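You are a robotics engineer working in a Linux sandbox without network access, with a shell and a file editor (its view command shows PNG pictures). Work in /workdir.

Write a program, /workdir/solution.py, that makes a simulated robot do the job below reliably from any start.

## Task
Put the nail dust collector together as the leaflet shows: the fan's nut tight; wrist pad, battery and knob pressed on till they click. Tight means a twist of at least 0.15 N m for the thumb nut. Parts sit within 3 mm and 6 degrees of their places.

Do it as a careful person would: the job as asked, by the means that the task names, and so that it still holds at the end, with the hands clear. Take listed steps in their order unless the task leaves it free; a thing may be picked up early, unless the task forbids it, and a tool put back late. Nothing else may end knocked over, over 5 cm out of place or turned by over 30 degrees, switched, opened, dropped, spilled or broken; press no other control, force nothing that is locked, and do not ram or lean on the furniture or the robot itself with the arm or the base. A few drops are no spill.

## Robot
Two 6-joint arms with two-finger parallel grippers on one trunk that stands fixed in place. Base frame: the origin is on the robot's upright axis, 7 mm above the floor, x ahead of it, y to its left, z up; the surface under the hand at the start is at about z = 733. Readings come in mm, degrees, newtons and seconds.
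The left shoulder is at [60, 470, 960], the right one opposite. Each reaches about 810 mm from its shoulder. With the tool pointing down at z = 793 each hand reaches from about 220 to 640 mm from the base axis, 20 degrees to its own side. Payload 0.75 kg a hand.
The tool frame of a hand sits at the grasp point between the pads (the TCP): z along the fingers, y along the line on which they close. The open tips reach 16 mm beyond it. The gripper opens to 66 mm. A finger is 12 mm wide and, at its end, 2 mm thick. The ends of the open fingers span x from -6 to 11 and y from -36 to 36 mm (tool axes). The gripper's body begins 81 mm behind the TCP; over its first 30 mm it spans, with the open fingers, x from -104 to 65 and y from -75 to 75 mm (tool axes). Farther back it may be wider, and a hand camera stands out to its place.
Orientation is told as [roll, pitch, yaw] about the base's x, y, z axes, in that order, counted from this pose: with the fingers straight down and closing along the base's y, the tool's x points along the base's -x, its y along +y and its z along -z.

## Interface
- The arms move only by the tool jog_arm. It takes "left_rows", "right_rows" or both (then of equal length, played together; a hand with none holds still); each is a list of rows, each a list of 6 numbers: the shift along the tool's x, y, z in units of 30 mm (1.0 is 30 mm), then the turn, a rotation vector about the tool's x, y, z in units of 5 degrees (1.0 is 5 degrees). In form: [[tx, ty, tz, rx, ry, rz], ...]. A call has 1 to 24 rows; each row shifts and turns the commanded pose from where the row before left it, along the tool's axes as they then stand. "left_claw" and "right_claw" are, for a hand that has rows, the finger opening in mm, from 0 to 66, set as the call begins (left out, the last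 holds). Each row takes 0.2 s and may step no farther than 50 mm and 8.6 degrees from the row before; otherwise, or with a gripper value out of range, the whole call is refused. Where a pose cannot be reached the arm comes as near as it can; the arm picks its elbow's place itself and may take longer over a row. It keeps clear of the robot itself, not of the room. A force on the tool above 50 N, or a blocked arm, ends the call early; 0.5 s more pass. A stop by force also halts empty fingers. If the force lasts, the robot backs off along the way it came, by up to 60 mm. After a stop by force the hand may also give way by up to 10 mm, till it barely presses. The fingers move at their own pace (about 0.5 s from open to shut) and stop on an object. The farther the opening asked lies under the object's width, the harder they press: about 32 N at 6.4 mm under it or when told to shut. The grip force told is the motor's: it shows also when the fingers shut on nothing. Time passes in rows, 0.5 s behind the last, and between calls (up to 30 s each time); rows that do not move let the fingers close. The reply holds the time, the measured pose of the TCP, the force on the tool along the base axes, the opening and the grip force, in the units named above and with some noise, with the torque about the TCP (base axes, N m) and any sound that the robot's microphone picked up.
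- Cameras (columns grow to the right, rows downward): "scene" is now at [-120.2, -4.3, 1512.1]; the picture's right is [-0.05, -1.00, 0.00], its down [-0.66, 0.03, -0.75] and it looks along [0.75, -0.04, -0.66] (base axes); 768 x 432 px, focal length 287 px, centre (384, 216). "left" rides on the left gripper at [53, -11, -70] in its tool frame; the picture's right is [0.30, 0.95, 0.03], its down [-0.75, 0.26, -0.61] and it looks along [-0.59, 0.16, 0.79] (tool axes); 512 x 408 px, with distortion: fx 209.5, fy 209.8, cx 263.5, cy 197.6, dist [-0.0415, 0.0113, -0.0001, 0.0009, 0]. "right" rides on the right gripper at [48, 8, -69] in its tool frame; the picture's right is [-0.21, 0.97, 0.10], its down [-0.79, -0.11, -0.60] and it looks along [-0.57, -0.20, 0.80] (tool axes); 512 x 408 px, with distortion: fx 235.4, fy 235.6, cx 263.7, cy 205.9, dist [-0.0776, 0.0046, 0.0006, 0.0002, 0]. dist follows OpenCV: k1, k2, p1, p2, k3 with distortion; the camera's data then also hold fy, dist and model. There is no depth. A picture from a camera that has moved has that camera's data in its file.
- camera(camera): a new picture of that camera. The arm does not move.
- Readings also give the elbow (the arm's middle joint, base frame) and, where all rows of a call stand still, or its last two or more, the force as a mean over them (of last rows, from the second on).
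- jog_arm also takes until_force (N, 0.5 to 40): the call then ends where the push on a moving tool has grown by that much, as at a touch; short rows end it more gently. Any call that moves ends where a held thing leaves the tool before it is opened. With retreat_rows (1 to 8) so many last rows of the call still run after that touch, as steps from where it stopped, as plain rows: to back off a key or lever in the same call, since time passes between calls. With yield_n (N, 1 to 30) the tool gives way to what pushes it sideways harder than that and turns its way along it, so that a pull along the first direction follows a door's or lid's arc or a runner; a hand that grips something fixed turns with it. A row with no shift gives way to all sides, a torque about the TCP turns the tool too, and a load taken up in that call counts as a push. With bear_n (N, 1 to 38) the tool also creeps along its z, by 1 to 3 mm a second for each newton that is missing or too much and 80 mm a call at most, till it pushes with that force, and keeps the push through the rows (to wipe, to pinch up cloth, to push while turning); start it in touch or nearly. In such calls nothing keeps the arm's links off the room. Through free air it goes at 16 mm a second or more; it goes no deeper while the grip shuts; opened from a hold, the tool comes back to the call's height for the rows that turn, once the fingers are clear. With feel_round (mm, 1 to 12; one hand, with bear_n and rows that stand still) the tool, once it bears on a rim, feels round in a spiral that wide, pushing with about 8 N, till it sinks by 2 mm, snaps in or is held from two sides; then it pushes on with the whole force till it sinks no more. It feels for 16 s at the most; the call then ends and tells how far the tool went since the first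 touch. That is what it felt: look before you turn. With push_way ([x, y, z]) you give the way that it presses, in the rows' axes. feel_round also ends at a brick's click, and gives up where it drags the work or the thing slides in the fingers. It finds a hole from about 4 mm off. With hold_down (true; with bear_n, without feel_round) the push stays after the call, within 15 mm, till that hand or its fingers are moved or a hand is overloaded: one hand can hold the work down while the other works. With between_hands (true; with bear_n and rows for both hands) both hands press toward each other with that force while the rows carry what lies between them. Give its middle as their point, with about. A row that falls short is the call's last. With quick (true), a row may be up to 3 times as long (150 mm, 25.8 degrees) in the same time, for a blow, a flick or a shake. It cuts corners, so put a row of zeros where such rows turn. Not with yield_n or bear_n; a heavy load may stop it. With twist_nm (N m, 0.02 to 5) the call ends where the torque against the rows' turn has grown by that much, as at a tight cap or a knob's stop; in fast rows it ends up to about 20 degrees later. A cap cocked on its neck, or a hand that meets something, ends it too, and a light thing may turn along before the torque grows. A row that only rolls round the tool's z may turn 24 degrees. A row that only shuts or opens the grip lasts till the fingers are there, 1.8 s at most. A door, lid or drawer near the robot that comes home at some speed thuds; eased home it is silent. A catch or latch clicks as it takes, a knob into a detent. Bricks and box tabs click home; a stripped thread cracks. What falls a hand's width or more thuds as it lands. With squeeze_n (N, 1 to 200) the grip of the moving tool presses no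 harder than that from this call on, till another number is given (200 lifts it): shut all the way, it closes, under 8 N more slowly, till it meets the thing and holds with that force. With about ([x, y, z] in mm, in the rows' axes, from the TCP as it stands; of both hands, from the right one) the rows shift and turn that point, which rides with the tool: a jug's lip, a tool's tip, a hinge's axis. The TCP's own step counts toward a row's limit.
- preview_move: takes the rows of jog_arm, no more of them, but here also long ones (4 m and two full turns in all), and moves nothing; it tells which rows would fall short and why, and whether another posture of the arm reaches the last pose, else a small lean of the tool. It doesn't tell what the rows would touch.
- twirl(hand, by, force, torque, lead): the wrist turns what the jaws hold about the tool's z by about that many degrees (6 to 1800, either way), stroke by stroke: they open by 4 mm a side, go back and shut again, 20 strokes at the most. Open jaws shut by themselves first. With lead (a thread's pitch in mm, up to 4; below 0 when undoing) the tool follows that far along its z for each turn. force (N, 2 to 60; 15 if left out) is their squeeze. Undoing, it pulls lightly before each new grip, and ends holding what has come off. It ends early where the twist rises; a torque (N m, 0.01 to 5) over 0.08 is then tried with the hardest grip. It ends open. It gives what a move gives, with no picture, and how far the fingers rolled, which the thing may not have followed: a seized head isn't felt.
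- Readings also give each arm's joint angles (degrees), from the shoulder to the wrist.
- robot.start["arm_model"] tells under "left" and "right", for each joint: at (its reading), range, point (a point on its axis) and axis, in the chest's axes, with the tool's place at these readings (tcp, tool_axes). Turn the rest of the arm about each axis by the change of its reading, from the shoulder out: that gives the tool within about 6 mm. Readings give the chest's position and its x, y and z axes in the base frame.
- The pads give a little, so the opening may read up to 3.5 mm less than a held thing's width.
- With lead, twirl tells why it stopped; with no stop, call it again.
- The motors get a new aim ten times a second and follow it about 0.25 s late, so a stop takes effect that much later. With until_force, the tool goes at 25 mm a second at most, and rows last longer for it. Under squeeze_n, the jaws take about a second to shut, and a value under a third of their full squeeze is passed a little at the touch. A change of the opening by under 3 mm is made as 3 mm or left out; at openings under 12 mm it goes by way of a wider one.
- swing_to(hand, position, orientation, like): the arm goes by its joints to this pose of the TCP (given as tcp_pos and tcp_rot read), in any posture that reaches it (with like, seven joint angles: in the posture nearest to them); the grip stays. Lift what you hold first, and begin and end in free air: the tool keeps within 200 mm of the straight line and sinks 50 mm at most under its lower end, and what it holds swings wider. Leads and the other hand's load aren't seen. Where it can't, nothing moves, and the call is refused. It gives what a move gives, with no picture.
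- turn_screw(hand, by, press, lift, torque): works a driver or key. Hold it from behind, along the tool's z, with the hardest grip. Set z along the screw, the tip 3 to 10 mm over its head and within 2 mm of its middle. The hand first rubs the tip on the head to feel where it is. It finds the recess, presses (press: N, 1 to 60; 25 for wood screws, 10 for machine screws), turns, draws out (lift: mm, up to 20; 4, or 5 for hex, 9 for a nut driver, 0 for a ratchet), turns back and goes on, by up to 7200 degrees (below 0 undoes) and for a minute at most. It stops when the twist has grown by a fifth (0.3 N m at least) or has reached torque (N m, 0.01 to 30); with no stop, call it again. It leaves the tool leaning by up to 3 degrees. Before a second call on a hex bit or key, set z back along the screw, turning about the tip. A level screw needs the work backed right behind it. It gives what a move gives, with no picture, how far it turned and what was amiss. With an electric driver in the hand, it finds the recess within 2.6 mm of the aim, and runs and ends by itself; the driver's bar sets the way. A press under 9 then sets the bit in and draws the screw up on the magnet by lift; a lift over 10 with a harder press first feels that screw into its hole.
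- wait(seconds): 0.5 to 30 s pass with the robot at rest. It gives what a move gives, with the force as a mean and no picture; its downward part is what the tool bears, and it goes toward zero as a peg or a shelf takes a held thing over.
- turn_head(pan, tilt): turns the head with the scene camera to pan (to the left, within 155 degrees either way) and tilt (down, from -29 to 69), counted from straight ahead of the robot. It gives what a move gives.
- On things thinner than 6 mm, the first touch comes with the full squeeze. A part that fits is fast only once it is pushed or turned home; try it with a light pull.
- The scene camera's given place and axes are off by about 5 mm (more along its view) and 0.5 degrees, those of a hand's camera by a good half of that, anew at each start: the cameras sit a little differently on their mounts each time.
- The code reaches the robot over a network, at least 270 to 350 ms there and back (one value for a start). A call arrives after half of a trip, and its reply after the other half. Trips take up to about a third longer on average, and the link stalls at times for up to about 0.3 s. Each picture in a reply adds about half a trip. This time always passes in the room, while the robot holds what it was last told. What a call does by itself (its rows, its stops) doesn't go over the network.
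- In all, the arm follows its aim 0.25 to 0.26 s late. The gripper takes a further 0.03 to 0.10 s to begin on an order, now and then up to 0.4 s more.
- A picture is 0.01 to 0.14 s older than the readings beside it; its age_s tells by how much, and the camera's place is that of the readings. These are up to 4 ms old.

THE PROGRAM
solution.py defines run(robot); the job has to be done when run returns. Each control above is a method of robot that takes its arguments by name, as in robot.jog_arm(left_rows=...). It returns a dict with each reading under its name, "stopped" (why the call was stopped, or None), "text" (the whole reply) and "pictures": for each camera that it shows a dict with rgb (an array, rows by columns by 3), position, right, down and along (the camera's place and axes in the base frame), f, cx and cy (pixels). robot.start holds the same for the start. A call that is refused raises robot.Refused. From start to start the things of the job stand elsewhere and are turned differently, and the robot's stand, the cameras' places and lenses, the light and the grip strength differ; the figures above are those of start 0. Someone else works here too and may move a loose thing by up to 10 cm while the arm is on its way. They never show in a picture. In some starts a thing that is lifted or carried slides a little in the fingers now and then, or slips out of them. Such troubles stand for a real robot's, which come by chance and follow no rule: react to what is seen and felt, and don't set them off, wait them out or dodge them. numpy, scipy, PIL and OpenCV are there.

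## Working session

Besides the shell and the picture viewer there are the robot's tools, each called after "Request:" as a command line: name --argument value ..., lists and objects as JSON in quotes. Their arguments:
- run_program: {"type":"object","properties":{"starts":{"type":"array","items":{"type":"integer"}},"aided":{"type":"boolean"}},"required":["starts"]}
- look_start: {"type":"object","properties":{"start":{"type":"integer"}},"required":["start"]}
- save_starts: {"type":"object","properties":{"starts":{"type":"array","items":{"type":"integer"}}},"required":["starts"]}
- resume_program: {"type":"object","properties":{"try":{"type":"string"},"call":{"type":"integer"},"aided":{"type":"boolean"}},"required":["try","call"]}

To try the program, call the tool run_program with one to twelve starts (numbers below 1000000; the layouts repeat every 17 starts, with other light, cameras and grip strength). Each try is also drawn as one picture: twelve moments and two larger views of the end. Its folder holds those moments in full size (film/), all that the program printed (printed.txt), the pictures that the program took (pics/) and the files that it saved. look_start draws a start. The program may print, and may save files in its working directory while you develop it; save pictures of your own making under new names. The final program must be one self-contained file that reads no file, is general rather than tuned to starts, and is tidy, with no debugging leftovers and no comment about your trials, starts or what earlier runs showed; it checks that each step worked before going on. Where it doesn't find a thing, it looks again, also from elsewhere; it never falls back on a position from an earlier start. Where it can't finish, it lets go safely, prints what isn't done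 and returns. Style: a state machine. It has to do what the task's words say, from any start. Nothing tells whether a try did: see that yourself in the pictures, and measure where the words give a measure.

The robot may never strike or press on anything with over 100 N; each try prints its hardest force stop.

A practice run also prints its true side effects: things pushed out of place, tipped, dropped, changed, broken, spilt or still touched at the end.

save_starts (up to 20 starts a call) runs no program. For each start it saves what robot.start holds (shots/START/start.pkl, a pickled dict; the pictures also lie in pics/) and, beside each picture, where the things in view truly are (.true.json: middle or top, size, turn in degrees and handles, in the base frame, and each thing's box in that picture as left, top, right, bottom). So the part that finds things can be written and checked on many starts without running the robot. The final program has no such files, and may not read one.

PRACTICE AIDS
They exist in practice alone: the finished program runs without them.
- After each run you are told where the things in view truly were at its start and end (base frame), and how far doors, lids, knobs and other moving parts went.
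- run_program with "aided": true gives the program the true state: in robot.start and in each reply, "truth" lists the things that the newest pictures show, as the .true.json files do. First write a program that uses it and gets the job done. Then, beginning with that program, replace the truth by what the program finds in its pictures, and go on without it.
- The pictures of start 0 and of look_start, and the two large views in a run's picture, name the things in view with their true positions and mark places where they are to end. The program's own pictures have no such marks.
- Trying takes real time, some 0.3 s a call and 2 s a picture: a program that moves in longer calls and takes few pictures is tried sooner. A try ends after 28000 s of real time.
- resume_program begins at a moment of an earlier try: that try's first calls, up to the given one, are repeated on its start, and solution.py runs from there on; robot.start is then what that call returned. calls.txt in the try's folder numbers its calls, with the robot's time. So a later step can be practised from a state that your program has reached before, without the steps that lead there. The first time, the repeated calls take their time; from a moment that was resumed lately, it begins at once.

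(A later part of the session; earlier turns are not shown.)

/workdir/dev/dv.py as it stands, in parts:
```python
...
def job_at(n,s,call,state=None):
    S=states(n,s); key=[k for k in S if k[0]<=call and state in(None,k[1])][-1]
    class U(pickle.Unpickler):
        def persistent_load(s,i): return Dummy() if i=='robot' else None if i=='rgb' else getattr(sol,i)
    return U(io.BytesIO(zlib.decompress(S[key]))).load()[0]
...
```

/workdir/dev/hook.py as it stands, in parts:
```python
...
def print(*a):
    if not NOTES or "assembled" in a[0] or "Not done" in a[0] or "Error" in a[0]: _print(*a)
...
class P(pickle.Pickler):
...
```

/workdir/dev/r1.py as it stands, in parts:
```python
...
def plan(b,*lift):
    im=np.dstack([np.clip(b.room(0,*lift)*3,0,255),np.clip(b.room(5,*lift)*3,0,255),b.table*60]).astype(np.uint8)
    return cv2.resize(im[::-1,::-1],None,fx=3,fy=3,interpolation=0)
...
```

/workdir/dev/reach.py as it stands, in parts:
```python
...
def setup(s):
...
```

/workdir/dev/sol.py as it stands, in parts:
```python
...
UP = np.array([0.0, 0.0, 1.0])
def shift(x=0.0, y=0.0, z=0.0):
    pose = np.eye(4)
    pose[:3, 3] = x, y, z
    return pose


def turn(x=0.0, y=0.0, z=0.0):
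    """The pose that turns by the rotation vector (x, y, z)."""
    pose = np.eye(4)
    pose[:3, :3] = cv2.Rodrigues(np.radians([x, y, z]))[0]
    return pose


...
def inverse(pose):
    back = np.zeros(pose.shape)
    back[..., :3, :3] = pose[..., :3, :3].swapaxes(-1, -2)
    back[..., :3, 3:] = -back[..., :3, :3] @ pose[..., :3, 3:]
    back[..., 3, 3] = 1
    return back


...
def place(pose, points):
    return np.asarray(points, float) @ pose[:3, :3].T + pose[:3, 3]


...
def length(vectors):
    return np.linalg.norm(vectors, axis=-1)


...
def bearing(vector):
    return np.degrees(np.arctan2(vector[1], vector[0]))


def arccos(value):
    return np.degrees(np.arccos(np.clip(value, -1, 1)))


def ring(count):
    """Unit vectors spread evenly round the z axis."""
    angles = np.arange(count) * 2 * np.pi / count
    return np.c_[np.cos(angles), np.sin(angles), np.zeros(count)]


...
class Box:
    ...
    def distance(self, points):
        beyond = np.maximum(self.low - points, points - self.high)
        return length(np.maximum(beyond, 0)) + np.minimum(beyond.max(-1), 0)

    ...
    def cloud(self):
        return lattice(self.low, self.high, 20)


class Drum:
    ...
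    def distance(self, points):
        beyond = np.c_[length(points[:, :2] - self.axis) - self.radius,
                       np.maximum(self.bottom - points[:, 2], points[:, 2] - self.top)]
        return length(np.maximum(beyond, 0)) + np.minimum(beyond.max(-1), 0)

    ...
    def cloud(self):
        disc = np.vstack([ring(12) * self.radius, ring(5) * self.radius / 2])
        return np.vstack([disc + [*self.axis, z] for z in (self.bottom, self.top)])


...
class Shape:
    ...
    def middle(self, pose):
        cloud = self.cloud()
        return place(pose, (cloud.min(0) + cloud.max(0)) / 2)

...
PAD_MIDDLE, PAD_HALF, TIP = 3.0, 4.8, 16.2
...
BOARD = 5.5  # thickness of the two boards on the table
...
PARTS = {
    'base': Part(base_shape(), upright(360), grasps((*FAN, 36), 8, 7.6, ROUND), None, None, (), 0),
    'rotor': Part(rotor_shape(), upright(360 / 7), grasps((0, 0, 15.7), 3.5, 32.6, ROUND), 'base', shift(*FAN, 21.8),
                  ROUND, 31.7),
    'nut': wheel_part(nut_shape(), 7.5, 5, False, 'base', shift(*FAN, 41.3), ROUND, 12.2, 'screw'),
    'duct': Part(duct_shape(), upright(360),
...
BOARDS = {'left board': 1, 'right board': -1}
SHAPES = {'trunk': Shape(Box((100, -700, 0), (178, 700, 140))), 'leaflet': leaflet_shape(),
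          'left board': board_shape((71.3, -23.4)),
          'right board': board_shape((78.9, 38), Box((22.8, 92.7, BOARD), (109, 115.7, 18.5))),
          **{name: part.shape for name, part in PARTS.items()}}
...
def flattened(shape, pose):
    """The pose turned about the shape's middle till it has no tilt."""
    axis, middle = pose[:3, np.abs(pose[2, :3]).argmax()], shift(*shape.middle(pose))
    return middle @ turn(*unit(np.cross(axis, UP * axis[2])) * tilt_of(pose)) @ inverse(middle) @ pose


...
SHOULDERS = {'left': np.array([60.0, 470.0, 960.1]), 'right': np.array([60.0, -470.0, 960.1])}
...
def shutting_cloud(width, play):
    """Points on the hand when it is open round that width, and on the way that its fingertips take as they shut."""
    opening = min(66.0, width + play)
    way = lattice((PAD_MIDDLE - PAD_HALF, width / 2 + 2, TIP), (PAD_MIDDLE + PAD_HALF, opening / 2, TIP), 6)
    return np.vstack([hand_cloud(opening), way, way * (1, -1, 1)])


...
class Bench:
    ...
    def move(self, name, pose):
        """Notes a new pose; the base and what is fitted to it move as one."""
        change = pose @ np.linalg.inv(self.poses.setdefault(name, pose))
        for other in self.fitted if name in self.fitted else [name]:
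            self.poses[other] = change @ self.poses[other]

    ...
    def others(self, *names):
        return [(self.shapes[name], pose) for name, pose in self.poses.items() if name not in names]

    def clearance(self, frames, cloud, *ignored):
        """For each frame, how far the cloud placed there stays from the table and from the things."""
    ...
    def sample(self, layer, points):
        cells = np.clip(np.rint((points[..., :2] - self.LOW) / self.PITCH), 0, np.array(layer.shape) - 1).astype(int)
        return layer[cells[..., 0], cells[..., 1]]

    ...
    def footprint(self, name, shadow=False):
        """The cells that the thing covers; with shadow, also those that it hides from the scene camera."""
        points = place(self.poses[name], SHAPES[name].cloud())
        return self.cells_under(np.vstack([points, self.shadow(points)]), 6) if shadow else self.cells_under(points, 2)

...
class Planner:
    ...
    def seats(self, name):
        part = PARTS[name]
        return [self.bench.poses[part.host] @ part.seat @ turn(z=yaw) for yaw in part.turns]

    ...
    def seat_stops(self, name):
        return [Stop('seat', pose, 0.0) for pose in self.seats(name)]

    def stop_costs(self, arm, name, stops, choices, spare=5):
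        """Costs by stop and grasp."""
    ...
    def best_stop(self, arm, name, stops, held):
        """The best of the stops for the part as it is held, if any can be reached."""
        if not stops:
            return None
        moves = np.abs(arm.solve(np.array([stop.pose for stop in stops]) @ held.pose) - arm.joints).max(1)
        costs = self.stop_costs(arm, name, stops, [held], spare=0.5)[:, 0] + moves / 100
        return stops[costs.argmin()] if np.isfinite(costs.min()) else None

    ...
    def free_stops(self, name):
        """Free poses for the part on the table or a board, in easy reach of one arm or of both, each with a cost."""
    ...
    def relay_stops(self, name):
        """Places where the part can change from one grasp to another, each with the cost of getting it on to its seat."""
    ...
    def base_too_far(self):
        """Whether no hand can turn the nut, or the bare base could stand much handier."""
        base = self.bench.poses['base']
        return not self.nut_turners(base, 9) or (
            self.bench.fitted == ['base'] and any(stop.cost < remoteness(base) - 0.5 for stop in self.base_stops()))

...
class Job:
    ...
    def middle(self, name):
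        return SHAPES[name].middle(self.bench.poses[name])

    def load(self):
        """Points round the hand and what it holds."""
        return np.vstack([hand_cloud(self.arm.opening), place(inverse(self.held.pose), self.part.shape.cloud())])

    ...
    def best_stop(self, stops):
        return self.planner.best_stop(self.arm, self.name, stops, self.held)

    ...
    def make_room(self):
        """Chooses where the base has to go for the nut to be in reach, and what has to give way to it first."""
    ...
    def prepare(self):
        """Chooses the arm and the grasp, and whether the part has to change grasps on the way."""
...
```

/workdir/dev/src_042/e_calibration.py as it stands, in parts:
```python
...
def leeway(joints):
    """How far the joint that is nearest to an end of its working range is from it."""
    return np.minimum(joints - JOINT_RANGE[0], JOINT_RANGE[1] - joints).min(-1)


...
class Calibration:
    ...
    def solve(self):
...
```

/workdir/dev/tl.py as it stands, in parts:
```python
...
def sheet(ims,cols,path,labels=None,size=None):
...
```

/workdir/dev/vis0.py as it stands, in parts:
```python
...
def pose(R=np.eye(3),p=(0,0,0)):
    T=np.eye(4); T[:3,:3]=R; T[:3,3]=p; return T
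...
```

View /workdir/pics/a.png

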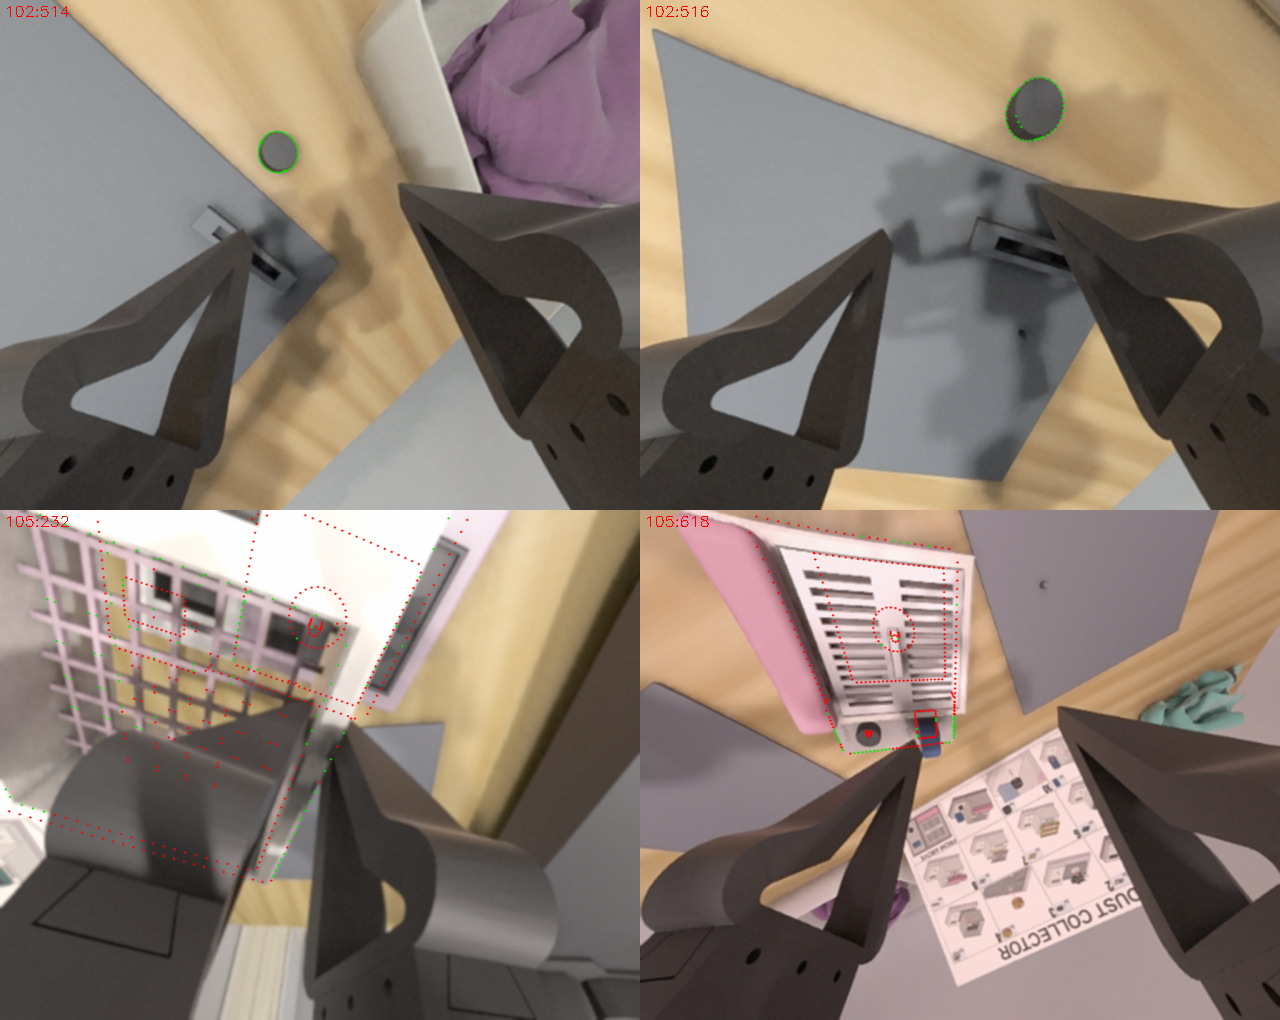

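```bash
cd /workdir/dev && ./n.sh 43 105 0 9999 "scene|follow|calibrated" | head -12; for r in 40 41 43; do for d in /workdir/runs/0${r}_start*; do echo -n "${d##*start}: "; grep -h " scene " $d/notes.txt | tr '\n' ' '; done; echo; done; cat ../src/e_calibration.py; cat > q5.py <<'E'
from dv import *
sol.note=lambda *a: print(*a); sol.keep=lambda *a:None
J=job_at(43,102,516,'prepare'); B=J.bench; pose=B.poses['knob']
arm=J.arms[1]; print(arm.side)
tools=np.array([pose@g.pose for g in PARTS['knob'].grasps])
room=np.minimum(leeway(arm.solve(tools)),leeway(arm.solve(shift(z=45)@tools))); print(np.sort(room)[-10:])
ok=tools[room>5]
cl=shutting_cloud(26.7,19)
for n in B.poses:
    print(n, B.clearance(ok,cl,*[k for k in B.poses if k!=n]).max() if len(ok) else None, end='; ')
E
python q5.py
```

```text
32 calibrated 741.75 202.17 {'name': 'dust collector base', 'centre': [443.0, -115.0, 770.0], 'size': [202.0, 153.0, 52.0], 'yaw': 3.0, 'tilt': 0, 'foot_top_z': [744.0, 796.0]}
35 scene 0.46 [2.6 8.5]
36 follow [0.44, 0.87, 0.55, 0.5] [26.6 8.1 0 0 -0.1 -0.3]
56 follow [0.47, 0.91, 0.52, 0.42] [25.6 2.6 0 0 0 -9.2]
100 follow [0.49, 0.83, 0.45, 0.4] [22.7 14.2 0 0 0 0.1]
210 follow [0.22, 0.82, 0.43, 0.29] [19.3 19.8 0 0 0 1.2]
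214 follow [0.24, 0.84, 0.45, 0.3] [19.8 19.2 0 0 0 0.5]
237 follow [0.83, 0.46, 0.35, 0.21] [0 0 0 0 0 0.]
245 follow [0.83, 0.83, 0.44, 0.3] [0 -0.1 0 0 0 0 ]
251 follow [0.84, 0.84, 0.45, 0.32] [0 -0.1 0 0 0 0 ]
259 follow [0.82, 0.82, 0.43, 0.35] [0 -0.1 0 0 0 0 ]
269 follow [0.83, 0.83, 0.46, 0.4] [0 0 0 0 0 0.]
72: 32 scene 0.84 [-1.7  0.7] 79: 32 scene 0.77 [7.2 6.7] 80: 36 scene 0.80 [-10.  -10.5] 88: 35 scene 0.89 [-0.4 11.4] 90: 32 scene 0.83 [ 7.  -7.9] 91: 34 scene 0.83 [2.6 6.7] 93: 32 scene 0.77 [-6.5  0.9] 95: 34 scene 0.86 [-2.7 18.6] 
100: 35 scene 0.75 [ 8.2 -0.5] 72: 32 scene 0.83 [-1.6  0.3] 79: 32 scene 0.77 [6.9 6.5] 89: 32 scene 0.86 [-6.3 10.6] 96: 32 scene 0.80 [-3.5 -0.7] 97: 36 scene 0.85 [-4.7 -4.4] 98: 32 scene 0.78 [ 10.4 -11.3] 99: 32 scene 0.13 [ 6.1 -0.6] 
102: 34 scene 0.80 [ 6.  15.5] 103: 32 scene 0.84 [-7. 12.] 104: 33 scene 0.84 [ 7.6 -3.4] 105: 35 scene 0.46 [2.6 8.5] 


# ---------------------------------------------------------------- the arms' geometry

SHOULDERS = {'left': np.array([60.0, 470.0, 960.1]), 'right': np.array([60.0, -470.0, 960.1])}
UPPER_ARM, ELBOW_OFFSET, FOREARM, HAND = 300.0, 59.55, 300.0, 199.8
JOINT_RANGE = np.array([[-150, -95, 24, -120, 14, -172], [150, 66, 165, 120, 121, 172]])


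def spin(axis, angle):
    """The rotation matrix about the x (0), y (1) or z (2) axis."""
    cos, sin = math.cos(math.radians(angle)), math.sin(math.radians(angle))
    return np.array((((1, 0, 0), (0, cos, -sin), (0, sin, cos)), ((cos, 0, sin), (0, 1, 0), (-sin, 0, cos)),
                     ((cos, -sin, 0), (sin, cos, 0), (0, 0, 1)))[axis])


def forward(side, joints):
    """The tool's pose in the base frame, as the motors reckon it."""
    axes = spin(2, joints[0]) @ spin(1, joints[1])
    point = SHOULDERS[side] + axes @ (ELBOW_OFFSET, 0, UPPER_ARM)
    axes = axes @ spin(1, joints[2] - 90)
    point = point + axes[:, 0] * FOREARM
    axes = axes @ spin(0, joints[3]) @ spin(1, joints[4]) @ spin(0, joints[5])
    pose = shift(*(point + axes[:, 0] * HAND))
    pose[:3, :3] = axes[:, ::-1] * (-1, 1, 1)
    return pose


def backward(side, poses):
    """The joint angles for which forward() gives these poses; out of reach, the elbow comes out straight."""
    wrist = poses[..., :3, 3] - poses[..., :3, 2] * HAND - SHOULDERS[side]
    reach, upper = length(wrist), math.hypot(ELBOW_OFFSET, UPPER_ARM)
    rise = 90 - arccos(wrist[..., 2] / reach)
    shoulder = bearing((ELBOW_OFFSET, UPPER_ARM)) - rise - arccos((upper ** 2 + reach ** 2 - FOREARM ** 2) / (2 * upper * reach))
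    dip = arccos((FOREARM ** 2 + reach ** 2 - upper ** 2) / (2 * FOREARM * reach)) - rise
    outward = unit(wrist * (1, 1, 0))
    along = outward * np.cos(np.radians(dip))[..., None] - UP * np.sin(np.radians(dip))[..., None]
    across = np.cross(UP, outward)
    hand = np.stack([along, across, np.cross(along, across)], -2) @ poses[..., :3, :3]
    return np.stack([bearing((wrist[..., 0], wrist[..., 1])), shoulder, 90 + dip - shoulder,
                     bearing((-hand[..., 2, 2], hand[..., 1, 2])), arccos(hand[..., 0, 2]),
                     bearing((-hand[..., 0, 0], hand[..., 0, 1]))], -1)


def leeway(joints):
    """How far the joint that is nearest to an end of its working range is from it."""
    return np.minimum(joints - JOINT_RANGE[0], JOINT_RANGE[1] - joints).min(-1)


def read_pose(position, angles):
    pose = shift(*position)
    pose[:3, :3] = spin(2, angles[2]) @ spin(1, angles[1]) @ spin(0, angles[0]) * (-1, 1, -1)
    return pose


def pose_angles(pose):
    axes = pose[:3, :3] * (-1, 1, -1)
    return [bearing((axes[2, 2], axes[2, 1])), arccos(axes[2, 0]) - 90, bearing(axes[:, 0])]


def shot_pose(shot):
    left, _, right = np.linalg.svd(np.c_[shot['right'], shot['down'], shot['along']])
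    pose = shift(*shot['position'])
    pose[:3, :3] = left @ right
    return pose


def finger_hulls(opening):
    """Convex pieces of both fingers, as points in the tool's frame."""
    sections = [np.array([(x, y, z) for x in (x0, x1) for y in (y0, y1)]) for z, x0, x1, y0, y1 in FINGER]
    pieces = [np.vstack(pair) for pair in zip(sections, sections[1:])]
    pieces.append(lattice((0, 10, -55), (22, 44, -31), 100))
    return [(piece + (0, opening / 2, 0)) * (1, side, 1) for piece in pieces for side in (-1, 1)]


def finger_shape(opening):
    shape = Shape()
    for side in (-1, 1):
        corners = (np.array([(-20.3, 5.3, -35), (-1.7, 0.1, TIP), (7.85, 0.1, TIP), (7.85, 2.9, TIP), (15, 19, -20)])
                   + (0, opening / 2, 0)) * (1, side, 1)
        for ends, count in zip(zip(corners, corners[1:]), (24, 6, 2, 20)):
            shape.line(*ends[::-side], count, DARK)
    return shape


Sighting = namedtuple('Sighting', 'side joints seen root stay')


class Calibration:
    """Ties both arms to the work frame: the base frame, set down on the table and scaled to the parts' models.

    Each arm's stand, joint zeros and camera mount are fitted to what its camera sees of its own fingers and of
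    the collector's base."""
    MIDDLE = (450.0, 0.0)
    ARM_SLACK = np.array([7, 7, 5, .5, .5, .9, .2, .5, .5, 2.5, 2.5, 2.5, 3, 3, 4, .3, .3, .3])

    def __init__(self, start):
        self.mounts = {side: inverse(read_pose(start[side + '_tcp_pos'], start[side + '_tcp_rot']))
                       @ shot_pose(start['pictures'][side]) for side in SHOULDERS}
        self.sightings, self.stays = [], []
        self.adopt(np.zeros(38))

    def adopt(self, values):
        """Takes over the unknowns, each given in units of its own uncertainty."""
        self.values = values
        self.table, self.scale = 735 + 12 * values[0], 1 + 0.03 * values[1]
        errors = dict(zip(SHOULDERS, values[2:38].reshape(2, 18) * self.ARM_SLACK))
        self.stand = {side: shift(*at) @ nudge(errors[side][:6]) @ shift(*-at) for side, at in SHOULDERS.items()}
        self.zeros = {side: errors[side][6:12] for side in SHOULDERS}
        self.mount = {side: self.mounts[side] @ nudge(errors[side][12:]) for side in SHOULDERS}
        self.bases = [pose @ nudge(step * 20) for pose, step in zip(self.stays, values[38:].reshape(-1, 6))]

    def to_work(self, pose):
        return shift(*self.MIDDLE) @ scaled(inverse(shift(*self.MIDDLE, self.table)) @ pose, 1 / self.scale)

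    def tool(self, side, joints):
        return self.to_work(self.stand[side] @ forward(side, joints + self.zeros[side]))

    def camera(self, side, tool):
        return tool @ scaled(self.mount[side], 1 / self.scale)

    def joints(self, side, tools):
        """The joint readings at which the tool is at these poses."""
        poses = shift(*self.MIDDLE, self.table) @ scaled(inverse(shift(*self.MIDDLE)) @ tools, self.scale)
        return backward(side, inverse(self.stand[side]) @ poses) - self.zeros[side]

    def misfit(self, values):
        self.adopt(values)
        parts = [values] + [(base[2, 3] / 0.5, base[2, 0] / 0.003, base[2, 1] / 0.003) for base in self.bases]
        for side, joints, seen, root, stay in self.sightings:
            expected = (inverse(self.mount[side]) if stay is None
                        else inverse(self.camera(side, self.tool(side, joints))) @ self.bases[stay])
            parts.append(root @ between(seen, expected))
        return np.concatenate(parts)

    def solve(self):
        values = np.r_[self.values, np.zeros(38 + 6 * len(self.stays) - len(self.values))]
        for tolerance in (1e3, 10, 3, 3):
            misfit = self.misfit(values)
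            jacobian = np.stack([self.misfit(values + step) - misfit for step in np.eye(len(values)) * 1e-3], 1) / 1e-3
            weighted = jacobian.T / (1 + (misfit / tolerance) ** 2)
            values = values - np.linalg.solve(weighted @ jacobian, weighted @ misfit)
        self.adopt(values)

    def note(self, side, joints, picture, found, stay):
        spread = 0.5 * np.linalg.inv(found.information + 1e-4 * np.eye(6)) + np.diag([0.3] * 3 + [0.15] * 3) ** 2
        root = np.linalg.cholesky(np.linalg.inv(spread)).T
        self.sightings.append(Sighting(side, joints, inverse(picture.pose) @ found.pose, root, stay))

    def add_fingers(self, side, shot, opening):
        picture = Picture(shot, self.mount[side])
        found = fit(finger_shape(opening), np.eye(4), [picture], (3, 3, 4, .6, .6, .6), (20, 14, 10, 7, 4, 3, 2),
                    pivot=picture.pose)
        if found.share > 0.5:
            found = fit(finger_shape(opening), found.pose, [picture], (2, 2, 2, 1, 1, 1), (2,))
            self.note(side, None, picture, found, None)
        return found

    def views(self, side):
        return sum(sighting.side == side and sighting.stay is not None for sighting in self.sightings)

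    def add_base(self, side, joints, picture, found):
        """A base that is not where the earlier sightings put it has been moved, and gets a pose of its own."""
        if not self.stays or length(between(self.bases[-1], found.pose)[:2]) > (45, 20, 10, 6)[min(self.views(side), 3)]:
            self.stays.append(found.pose)
        self.note(side, joints, picture, found, len(self.stays) - 1)
        self.solve()

    def picture(self, side, joints, shot, opening):
        tool = self.tool(side, joints)
        picture = Picture(shot, self.camera(side, tool))
        for hull in finger_hulls(opening):
            picture.cover(place(tool, hull / self.scale))
        return picture
right
[3.88 4.26 4.5  4.74 4.75 5.08 5.69 5.93 6.01 6.38]
base 40.0; rotor 40.0; nut 40.0; duct 40.0; teal filter 40.0; yellow filter 40.0; grille 40.0; pad 40.0; battery 40.0; left board 40.0; right board 12.633361650282374; trunk 40.0; leaflet 40.0; knob 2.1241783218597785; clutter 40.0; wall 40.0; 
```

```bash
cd /workdir/dev && cat > q5.py <<'E'
from dv import *
sol.note=lambda *a: print(*a); sol.keep=lambda *a:None
L=load(43,102)
J=job_at(43,102,516,'prepare'); B=J.bench; pose=B.poses['knob']; P=J.planner
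arm=J.arms[1]; G=PARTS['knob'].grasps
tools=np.array([pose@g.pose for g in G])
room=np.minimum(leeway(arm.solve(tools)),leeway(arm.solve(shift(z=45)@tools)))
for i in np.argsort(-room)[:6]: print(room[i].round(1), arccos(-tools[i][2,2]).round(), arm.solve(tools[i]), arm.solve(shift(z=45)@tools[i]), B.clearance(tools[i][None],shutting_cloud(26.7,19),'knob'))
for t in (30,40,45,50,60):
    m=np.abs(arccos(-tools[:,2,2])-t)<2; i=np.flatnonzero(m)[room[m].argmax()]; print(t,room[i].round(1),arm.solve(tools[i]))
print(pose[:3,3],J.calibration.scale)
print([ (j['range']) for j in L[0][2]['arm_model']['right']['joints']] if 'joints' in L[0][2]['arm_model']['right'] else L[0][2]['arm_model']['right'])
stops=P.seat_stops('knob')+P.relay_stops('knob')
ok=[G[i] for i in np.argsort(-room)[:6]]
print(P.stop_costs(arm,'knob',stops,ok).min(0))
E
python q5.py
```

```text
6.4 40.0 [ 22.51  59.62  60.95 -15.81  22.15  16.73] [ 22.51  54.43  62.04 -13.92  26.17  14.68] [12.63]
6.0 40.0 [ 18.91  59.99  60.18  17.08  23.93 -28.29] [ 18.91  54.81  61.28  14.06  27.78 -24.98] [0.85]
5.9 50.0 [ 27.14  60.07  65.82 -73.51  22.76  86.33] [ 27.15  54.4   67.71 -64.94  24.35  77.1 ] [-0.28]
5.7 45.0 [  26.76   60.31   63.16  -55.18   24.84 -111.72] [  26.76   54.82   64.8   -48.85   27.42 -118.67] [-18.05]
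5.1 60.0 [  28.19   60.92   71.26 -113.27   26.47  126.11] [  28.19   54.73   74.   -105.92   25.54  118.05] [-57.95]
4.8 60.0 [  28.34   61.25   71.84 -114.9    26.89  -51.98] [  28.34   54.98   74.72 -107.88   25.87  -59.7 ] [-198.47]
30 1.9 [ 19.43  64.08  47.95   5.32  40.97 163.34]
40 6.4 [ 22.51  59.62  60.95 -15.81  22.15  16.73]
45 5.7 [  26.76   60.31   63.16  -55.18   24.84 -111.72]
50 5.9 [ 27.14  60.07  65.82 -73.51  22.76  86.33]
60 5.1 [  28.19   60.92   71.26 -113.27   26.47  126.11]
[ 700.16 -239.      0.9 ] 0.9941027807411176
{'at': [-26.42, -16.26, 0.0, 108.88, -0.01, 88.65, -26.47], 'range': [[-175.0, 175.0], [-104.0, 70.0], [0.0, 0.0], [2.0, 178.0], [-175.0, 175.0], [-105.0, 126.0], [-175.0, 175.0]], 'point': [[60.0, -470.0, -48.0], [60.0, -470.0, 0.0], [60.0, -470.0, 0.0], [36.0, -458.1, 304.7], [214.9, -547.0, 295.5], [304.3, -591.4, 291.0], [302.3, -590.4, 186.3]], 'axis': [[0.0, 0.0, 1.0], [0.445, 0.8955, 0.0], [0.0, 0.0, 0.0], [0.445, 0.8955, 0.0], [0.8946, -0.4445, -0.0457], [0.445, 0.8956, -0.0002], [-0.0199, 0.0097, -0.9998]], 'slides': [False, False, False, False, False, False, False], 'tcp': [300.4, -589.5, 91.3], 'tool_axes': [[-0.9998, -0.0001, 0.0191], [0.0, 1.0, 0.0097], [-0.0191, 0.0097, -0.9998]]}
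[inf inf inf inf inf inf]
```

```bash
cd /workdir/dev && cat >> q5.py <<'E'
print(Counter((s.kind, round(s.pose[2,2])) for s in stops))
for g in ok[:2]:
    T=np.array([s.pose@g.pose for s in stops]); r=np.minimum(leeway(arm.solve(T)),leeway(arm.solve(shift(z=45)@T))); print((r>5).sum(), np.sort(B.clearance(T[r>5],shutting_cloud(26.7,9),'knob'))[-5:], g.cost, (g.pose@shift(z=TIP))[:3,3])
print([ (a.side,P.stop_costs(a,'knob',P.seat_stops('knob'),G).min()) for a in J.arms])
E
python q5.py | tail -4
```

```text
Counter({('table', 1): 108, ('table', -1): 108, ('table', 0): 95, ('seat', 1): 24})
6 [-10.81  -5.52  -3.8   -2.89  -2.74] 1.7777777777777777 [ 5.95  1.59 10.01]
6 [-10.81  -5.52  -3.8   -2.89  -2.74] 1.7777777777777777 [ 5.33  3.08 10.01]
[('left', np.float64(0.941993367986284)), ('right', np.float64(inf))]
```

```bash
cd /workdir/dev && cat >> q5.py <<'E'
g=ok[0]
print(Counter(tuple(np.round(s.pose[:2,3]/15)*15) for s in stops if s.pose[2,2]>.9))
print(Counter(tuple(np.round(s.pose[:2,3]/15)*15) for s in P.free_stops('knob') if s.pose[2,2]>.9))
import cv2
L2=[i for i in range(516) if L[i][0]=='camera' and L[i][1]['camera']=='scene'][-1]
a=L[L2][2]['pictures']['scene']['rgb']
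m=[np.dstack([np.clip(x*6,0,255).astype(np.uint8)[::-1,::-1]]*3) for x in (B.room(0,'knob'),B.room(BOARD,'knob'),B.things*40.)]
sheet([a]+m,2,'a.png',None,(700,350))
E
python q5.py | tail -2 | sed 's/np.float64//g'
```

```text
Counter({((375.0), (90.0)): 24, ((330.0), (165.0)): 18, ((315.0), (435.0)): 18, ((540.0), (120.0)): 18, ((420.0), (405.0)): 18, ((390.0), (270.0)): 18, ((555.0), (255.0)): 18})
Counter({((240.0), (-15.0)): 18, ((330.0), (165.0)): 18, ((300.0), (-150.0)): 18, ((315.0), (435.0)): 18, ((360.0), (-420.0)): 18, ((540.0), (120.0)): 18, ((615.0), (-420.0)): 18, ((420.0), (405.0)): 18, ((435.0), (-375.0)): 18, ((555.0), (-255.0)): 18, ((405.0), (-180.0)): 18, ((390.0), (270.0)): 18, ((555.0), (255.0)): 18})
```

View /workdir/pics/a.png

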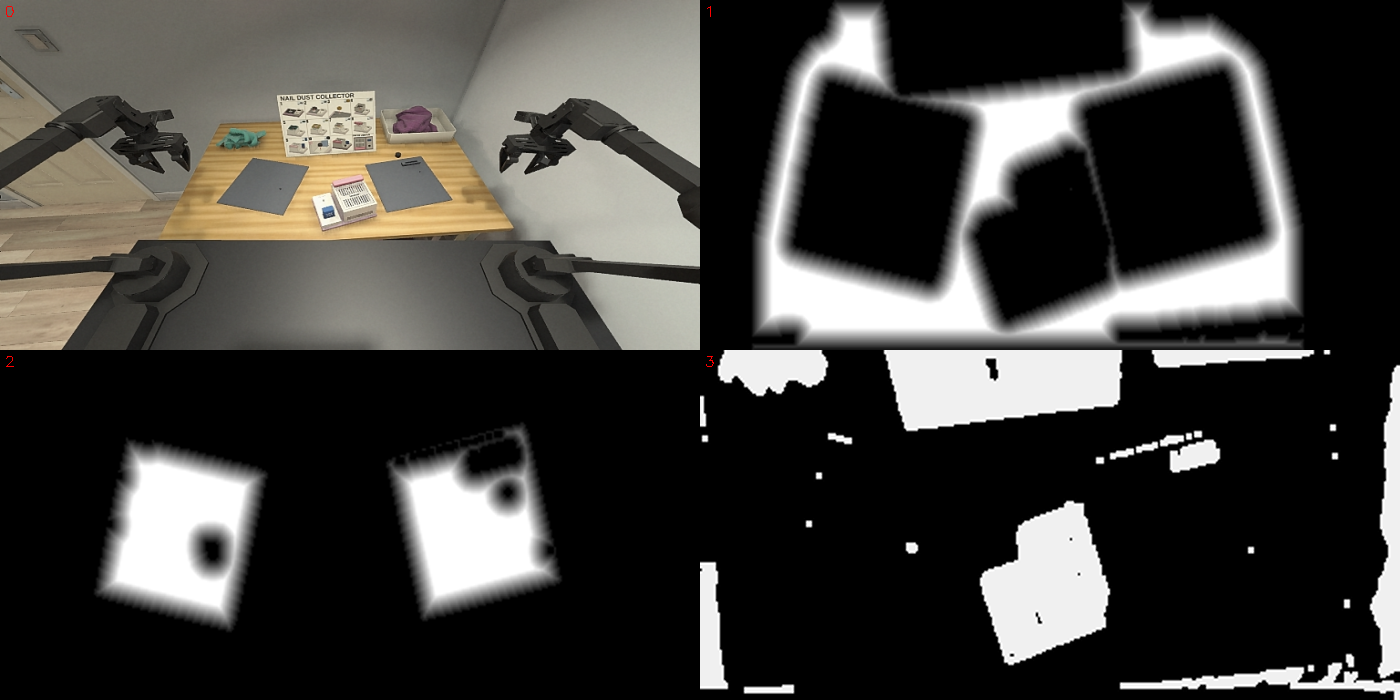

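```bash
cd /workdir/dev && cat reach.py all.sh t_drop.py; ls *.py | tr '\n' ' '; cat res.sh
```

```text
from dv import *
import json,sys,time,os
def things(s):
    out={}
    for f in sorted(glob.glob(f'/workdir/shots/{s}/pics/*.true.json')):
        t=json.load(open(f)); t=t.get('things',t) if isinstance(t,dict) else t
        for x in t:
            for k in KEY:
                if k in x['name'].split() and 'board' not in x['name'] and 'towel' not in x['name']: out[KEY[k]]=x
    return out
def cached(s):
    f=f'/workdir/dev/lay{s}.pkl'
    if not os.path.exists(f):
        D=[d for d in sorted(glob.glob('/workdir/runs/*')) if int(d.split('start')[1])%17==s and int(d.split('/')[-1][:3]) in(4,9,17,18,24,32) and os.path.exists(d+'/log.pkl')]; T=things(s)
        if D:
            L=pickle.load(open(D[-1]+'/log.pkl','rb')); o=[x[2] for x in L if x[0]=='camera' and x[1]['camera']=='scene'][0]; st=L[0][2]
            T.update({KEY[k]:x for x in o['truth'] for k in KEY if k in x['name'].split() and 'board' not in x['name'] and 'towel' not in x['name']})
        else: o=st=pickle.load(open(f'/workdir/shots/{s}/start.pkl','rb'))
        pickle.dump((st,o['pictures']['scene'],T),open(f,'wb'))
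    return pickle.load(open(f,'rb'))
def setup(s):
    r=Dummy(); r.start,shot,T=cached(s); job=Job(r); c=job.calibration; b=job.bench
    v=np.zeros(38); v[0]=(T['base']['foot_top_z'][0]-735)/12; v[1]=(T['base']['size'][0]/208-1)/.03; c.adopt(v)
    b.overview=Picture(shot,c.to_work(shot_pose(shot))); b.survey(); err=[]
    for n,t in T.items():
        rest=PARTS[n].rests[1 if n=='pad' and t['tilt']>45 and len(PARTS[n].rests)>1 else 0].pose
        cl=place(rest,SHAPES[n].cloud()); mid=(cl.max(0)+cl.min(0))/2
        P=c.to_work(shift(*t['centre']))@turn(z=t['yaw'])@shift(*-mid)@rest
        if n not in b.poses or length(SHAPES[n].middle(P)-SHAPES[n].middle(b.poses[n]))>30: err.append(n)
        b.poses[n]=P
    b.fitted.append('base'); job.err=err; del b.poses['clutter'],b.poses['wall']; b.map_clutter(); b.map_wall(); job.to_do.pop()
    for a in job.arms: a.joints=a.aim=a.home
    return job
def play(job):
    out=[]; b=job.bench
    for _ in range(20):
        if not job.to_do: break
        job.stops=None; job.name=job.to_do[0]
        try:
            if 'nut' in job.to_do and job.planner.base_too_far(): job.make_room()
            job.prepare(); p=job.plan; job.arm,job.held=p.arm,p.grasp; n=job.name
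            for k in range(4):
                t0=arccos(-(b.poses[n]@skewed(p.grasp,p.skew,b.poses[n][2,:3]))[2,2]); st=job.best_stop(job.stops); pose=st.pose
                out.append(f"{n[:4]}{dict(seat='',table='*',air='^')[st.kind]}:{p.arm.side[0]}{p.cost:.0f}"+(f"/{t0:.0f}>{arccos(-(pose@p.grasp.pose)[2,2]):.0f}" if t0>25 or n=='battery' or st.kind=='air' else '')+(f"S{p.skew[0]},{p.skew[1]}" if abs(p.skew[0])>7 or abs(p.skew[1])>12 else '')+(f"w{p.grasp.width}" if p.grasp.width in(4,34) else ''))
                b.move(n,pose)
                if st.kind!='air': break
                p=st.taker; job.arm,job.held=p.arm,p.grasp
            if st.kind=='seat':
                b.fitted.append(n); job.to_do.remove(n)
        except Setback as e:
            out.append(f'{job.name}:FAIL'); n=job.to_do.pop(0); b.move(n,job.planner.seats(n)[0]); b.fitted.append(n)
    return ' '.join(out)
if __name__=='__main__':
    for s in map(int,sys.argv[1:]):
        t=time.time(); job=setup(s); r=play(job); print(s,job.err,[int(x.high[1]) for x in job.bench.shapes['wall'].solids],between(np.eye(4),job.bench.poses['base'])[[0,1,5]].round(),r,round(time.time()-t),flush=True)
export OMP_NUM_THREADS=1; (python $1 0 1 2 3 4 5 6 7 8 > o1 2>&1 & python $1 9 10 11 12 13 14 15 16 > o2 2>&1; wait); cat o1 o2
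DROP = list(PARTS)[1:]
def run(robot, job=None, state='survey'):
    job = job or Job(robot); rng = np.random.default_rng(int(abs(robot.start['left_tcp_pos'][0]) * 10) + SEED); todo = list(DROP); insert = Job.insert
    def dropping(self):
        if self.name not in todo: return insert(self)
        todo.remove(self.name); arm = self.arm; r = rng.choice([4, 15, 40]); off = ring(36)[rng.integers(36)] * r
        self.travel(arm.solve(shift(*off[:2], self.part.entry + rng.uniform(25, 50)) @ self.seat_tool()))
        arm.jog([[0.0] * 6] * 5, **{arm.side + '_claw': arm.opening + 9}); arm.jog([[0.0] * 6] * 5, **{arm.side + '_claw': 0.0})
        note('DROPPED', self.name, r, true_rel(self.name)); self.rounds[len(self.to_do)] = 9
        raise Setback('test drop')
    dropping.__name__ = 'insert'; Job.insert = dropping
    job.run(getattr(job, state))
SEED = 0
aims.py an4.py an5.py an6.py an7.py an8.py ba1.py ba2.py ba3.py build.py cal1.py click1.py corpus.py dips.py dr1.py dr2.py dr3.py dr4.py dr5.py dr6.py dv.py e1.py e2.py e3.py e4.py e5.py e6.py ed.py ev.py ex1.py ex2.py ex3.py ex4.py ex5.py ex6.py ex_lib.py fin.py fing.py fr1.py gw.py hook.py lagst.py lay.py lf1.py ma.py mk.py mm.py mv.py mz.py ov.py p.py q1.py q2.py q3.py q4.py q5.py q6.py r1.py reach.py rot1.py rot2.py sc1.py sol.py st.py sv1.py t1.py t2.py t_drop.py t_ins.py t_knob.py t_rep.py t_res.py t_survey.py t_wait.py tint.py tl.py vis0.py #!/bin/bash
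# res.sh folder call state
cat > t_res.py <<F
def run(robot):
    job=restore(robot,'$1',$2,'$3'); job.run(job.$3)
F
python build.py t_res.py hook.py && python -c "import sol; print('ok')"
```

```bash
cd /workdir/dev && cat > stray.py <<'E'
"""random dropped poses: can the planner get the part seated?"""
from reach import *
import copy
def chain(job,n):
    b=job.bench; out=[]
    for _ in range(5):
        job.stops=None; job.name=n; job.picks=[]
        job.prepare(); p=job.plan; job.arm,job.held=p.arm,p.grasp
        for k in range(4):
            st=job.best_stop(job.stops); out.append(st.kind[0]); b.move(n,flattened(SHAPES[n],st.pose) if st.kind=='table' else st.pose)
            if st.kind=='table': b.move(n,shift(z=place(st.pose,SHAPES[n].cloud())[:,2].min()-place(b.poses[n],SHAPES[n].cloud())[:,2].min())@b.poses[n])
            if st.kind!='air': break
            p=st.taker; job.arm,job.held=p.arm,p.grasp
        if st.kind=='seat': return ''.join(out)
    return 'LOOP'
def dense(n): return np.vstack([SHAPES[n].cloud(),SHAPES[n].samples[:,:3]])
def gap(b,n,T,skip=()): P=place(T,dense(n)); return min(s.distance(place(inverse(at),P)).min() for s,at in b.others(n,*BOARDS,*skip))
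def ground(b,n,T):
    P=place(T,dense(n)); fl=np.any([b.sample(b.footprint(k),P) for k in BOARDS],0)*BOARD; return shift(z=(fl-P[:,2]).max())@T
def stray(job,n,kind,rng):
    b=job.bench; c=job.middle('base')
    for _ in range(300):
        rest=PARTS[n].rests[rng.integers(len(PARTS[n].rests))].pose; way=ring(72)[rng.integers(72)]
        if kind=='any': T=ground(b,n,shift(rng.uniform(230,680),rng.uniform(-500,500))@turn(z=rng.uniform(0,360))@rest)
        else:
            if kind=='lean':
                way=b.poses['base'][:3,:3]@ring(4)[rng.integers(4)]; R=turn(*np.cross(UP,way)*rng.uniform(20,60))@turn(z=bearing(way)+90*rng.integers(4)+rng.normal()*8)@rest
            else: R=turn(z=rng.uniform(0,360))@rest
            side=np.cross(UP,way)*rng.uniform(-50,50)
            for r in range(260,20,-3):
                T=ground(b,n,shift(*(c+way*r+side)[:2])@R)
                if min(SHAPES[k].distance(place(inverse(b.poses[k])@T,dense(n))).min() for k in b.fitted)<(3 if kind=='lean' else rng.uniform(3,15)): break
        if gap(b,n,T)>0 and SHAPES[n].middle(T)[0]>215 and min(length(SHAPES[n].middle(T)[:2]-s[:2]) for s in SHOULDERS.values())<690: return T
if __name__=='__main__':
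    F=[]
    for s in map(int,sys.argv[1:]):
        t=time.time(); job=setup(s); rng=np.random.default_rng(s); out=[]; cnt=0
        for n in list(job.to_do):
            keep_=dict(job.bench.poses); todo=job.to_do
            if n!='rotor':
              for kind in ('any','near')+(('lean',) if n in('teal filter','yellow filter','grille') else ()):
                T=stray(job,n,kind,rng)
                if T is None: continue
                job.bench.poses[n]=T; cnt+=1
                try: r=chain(job,n)
                except Setback: r='FAIL'
                if r in('FAIL','LOOP'): out.append(f"{n[:4]}/{kind}{SHAPES[n].middle(T)[:2].round().astype(int).tolist()}t{arccos(T[2,2]):.0f}"+r[0]); F.append((s,n,kind,T,keep_,list(job.bench.fitted)))
                job.bench.poses=dict(keep_)
            job.to_do=[n]+(['nut'] if n=='rotor' else []); 
            if n=='rotor':
                for _ in range(4):
                    if job.planner.base_too_far():
                        job.stops=None; job.make_room(); job.prepare(); job.arm,job.held=job.plan.arm,job.plan.grasp; job.bench.move(job.name,job.best_stop(job.stops).pose)
            job.bench.move(n,job.planner.seats(n)[0]); job.bench.fitted.append(n); job.to_do=[]
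        print(s,cnt,' '.join(out),round(time.time()-t),flush=True)
    pickle.dump(F,open(f'stray{sys.argv[1]}.pkl','wb'))
E
time bash all.sh stray.py
```

```text
Still running in the background as job /tmp/bash_jobs.1000/99adcc60d088 (pid 12969).
```

```bash
cat /tmp/bash_jobs.1000/99adcc60d088/stdout
```

```text
0 19  135
1 19  110
2 19  91
3 19 knob/near[470, -65]t180F 115
4 19 nut/any[460, 476]t90F knob/near[239, -84]t0F 106
5 19 knob/near[255, -283]t90F 104
6 19 nut/near[355, -195]t90F 89
7 19 batt/near[489, -103]t90F 166
8 19  191
9 19 nut/any[642, 360]t90F 110
10 19 knob/near[599, -79]t90F 131
11 19 pad/near[611, -73]t90F batt/near[579, -85]t90F knob/near[567, -82]t180F 86
12 19  137
13 19  79
14 19 nut/near[250, -97]t90F knob/near[435, -37]t90F 124
15 19 nut/near[222, -36]t90F 130
16 19 teal/any[595, 110]t0F yell/any[573, 292]t0F yell/near[577, 36]t0F 98
```

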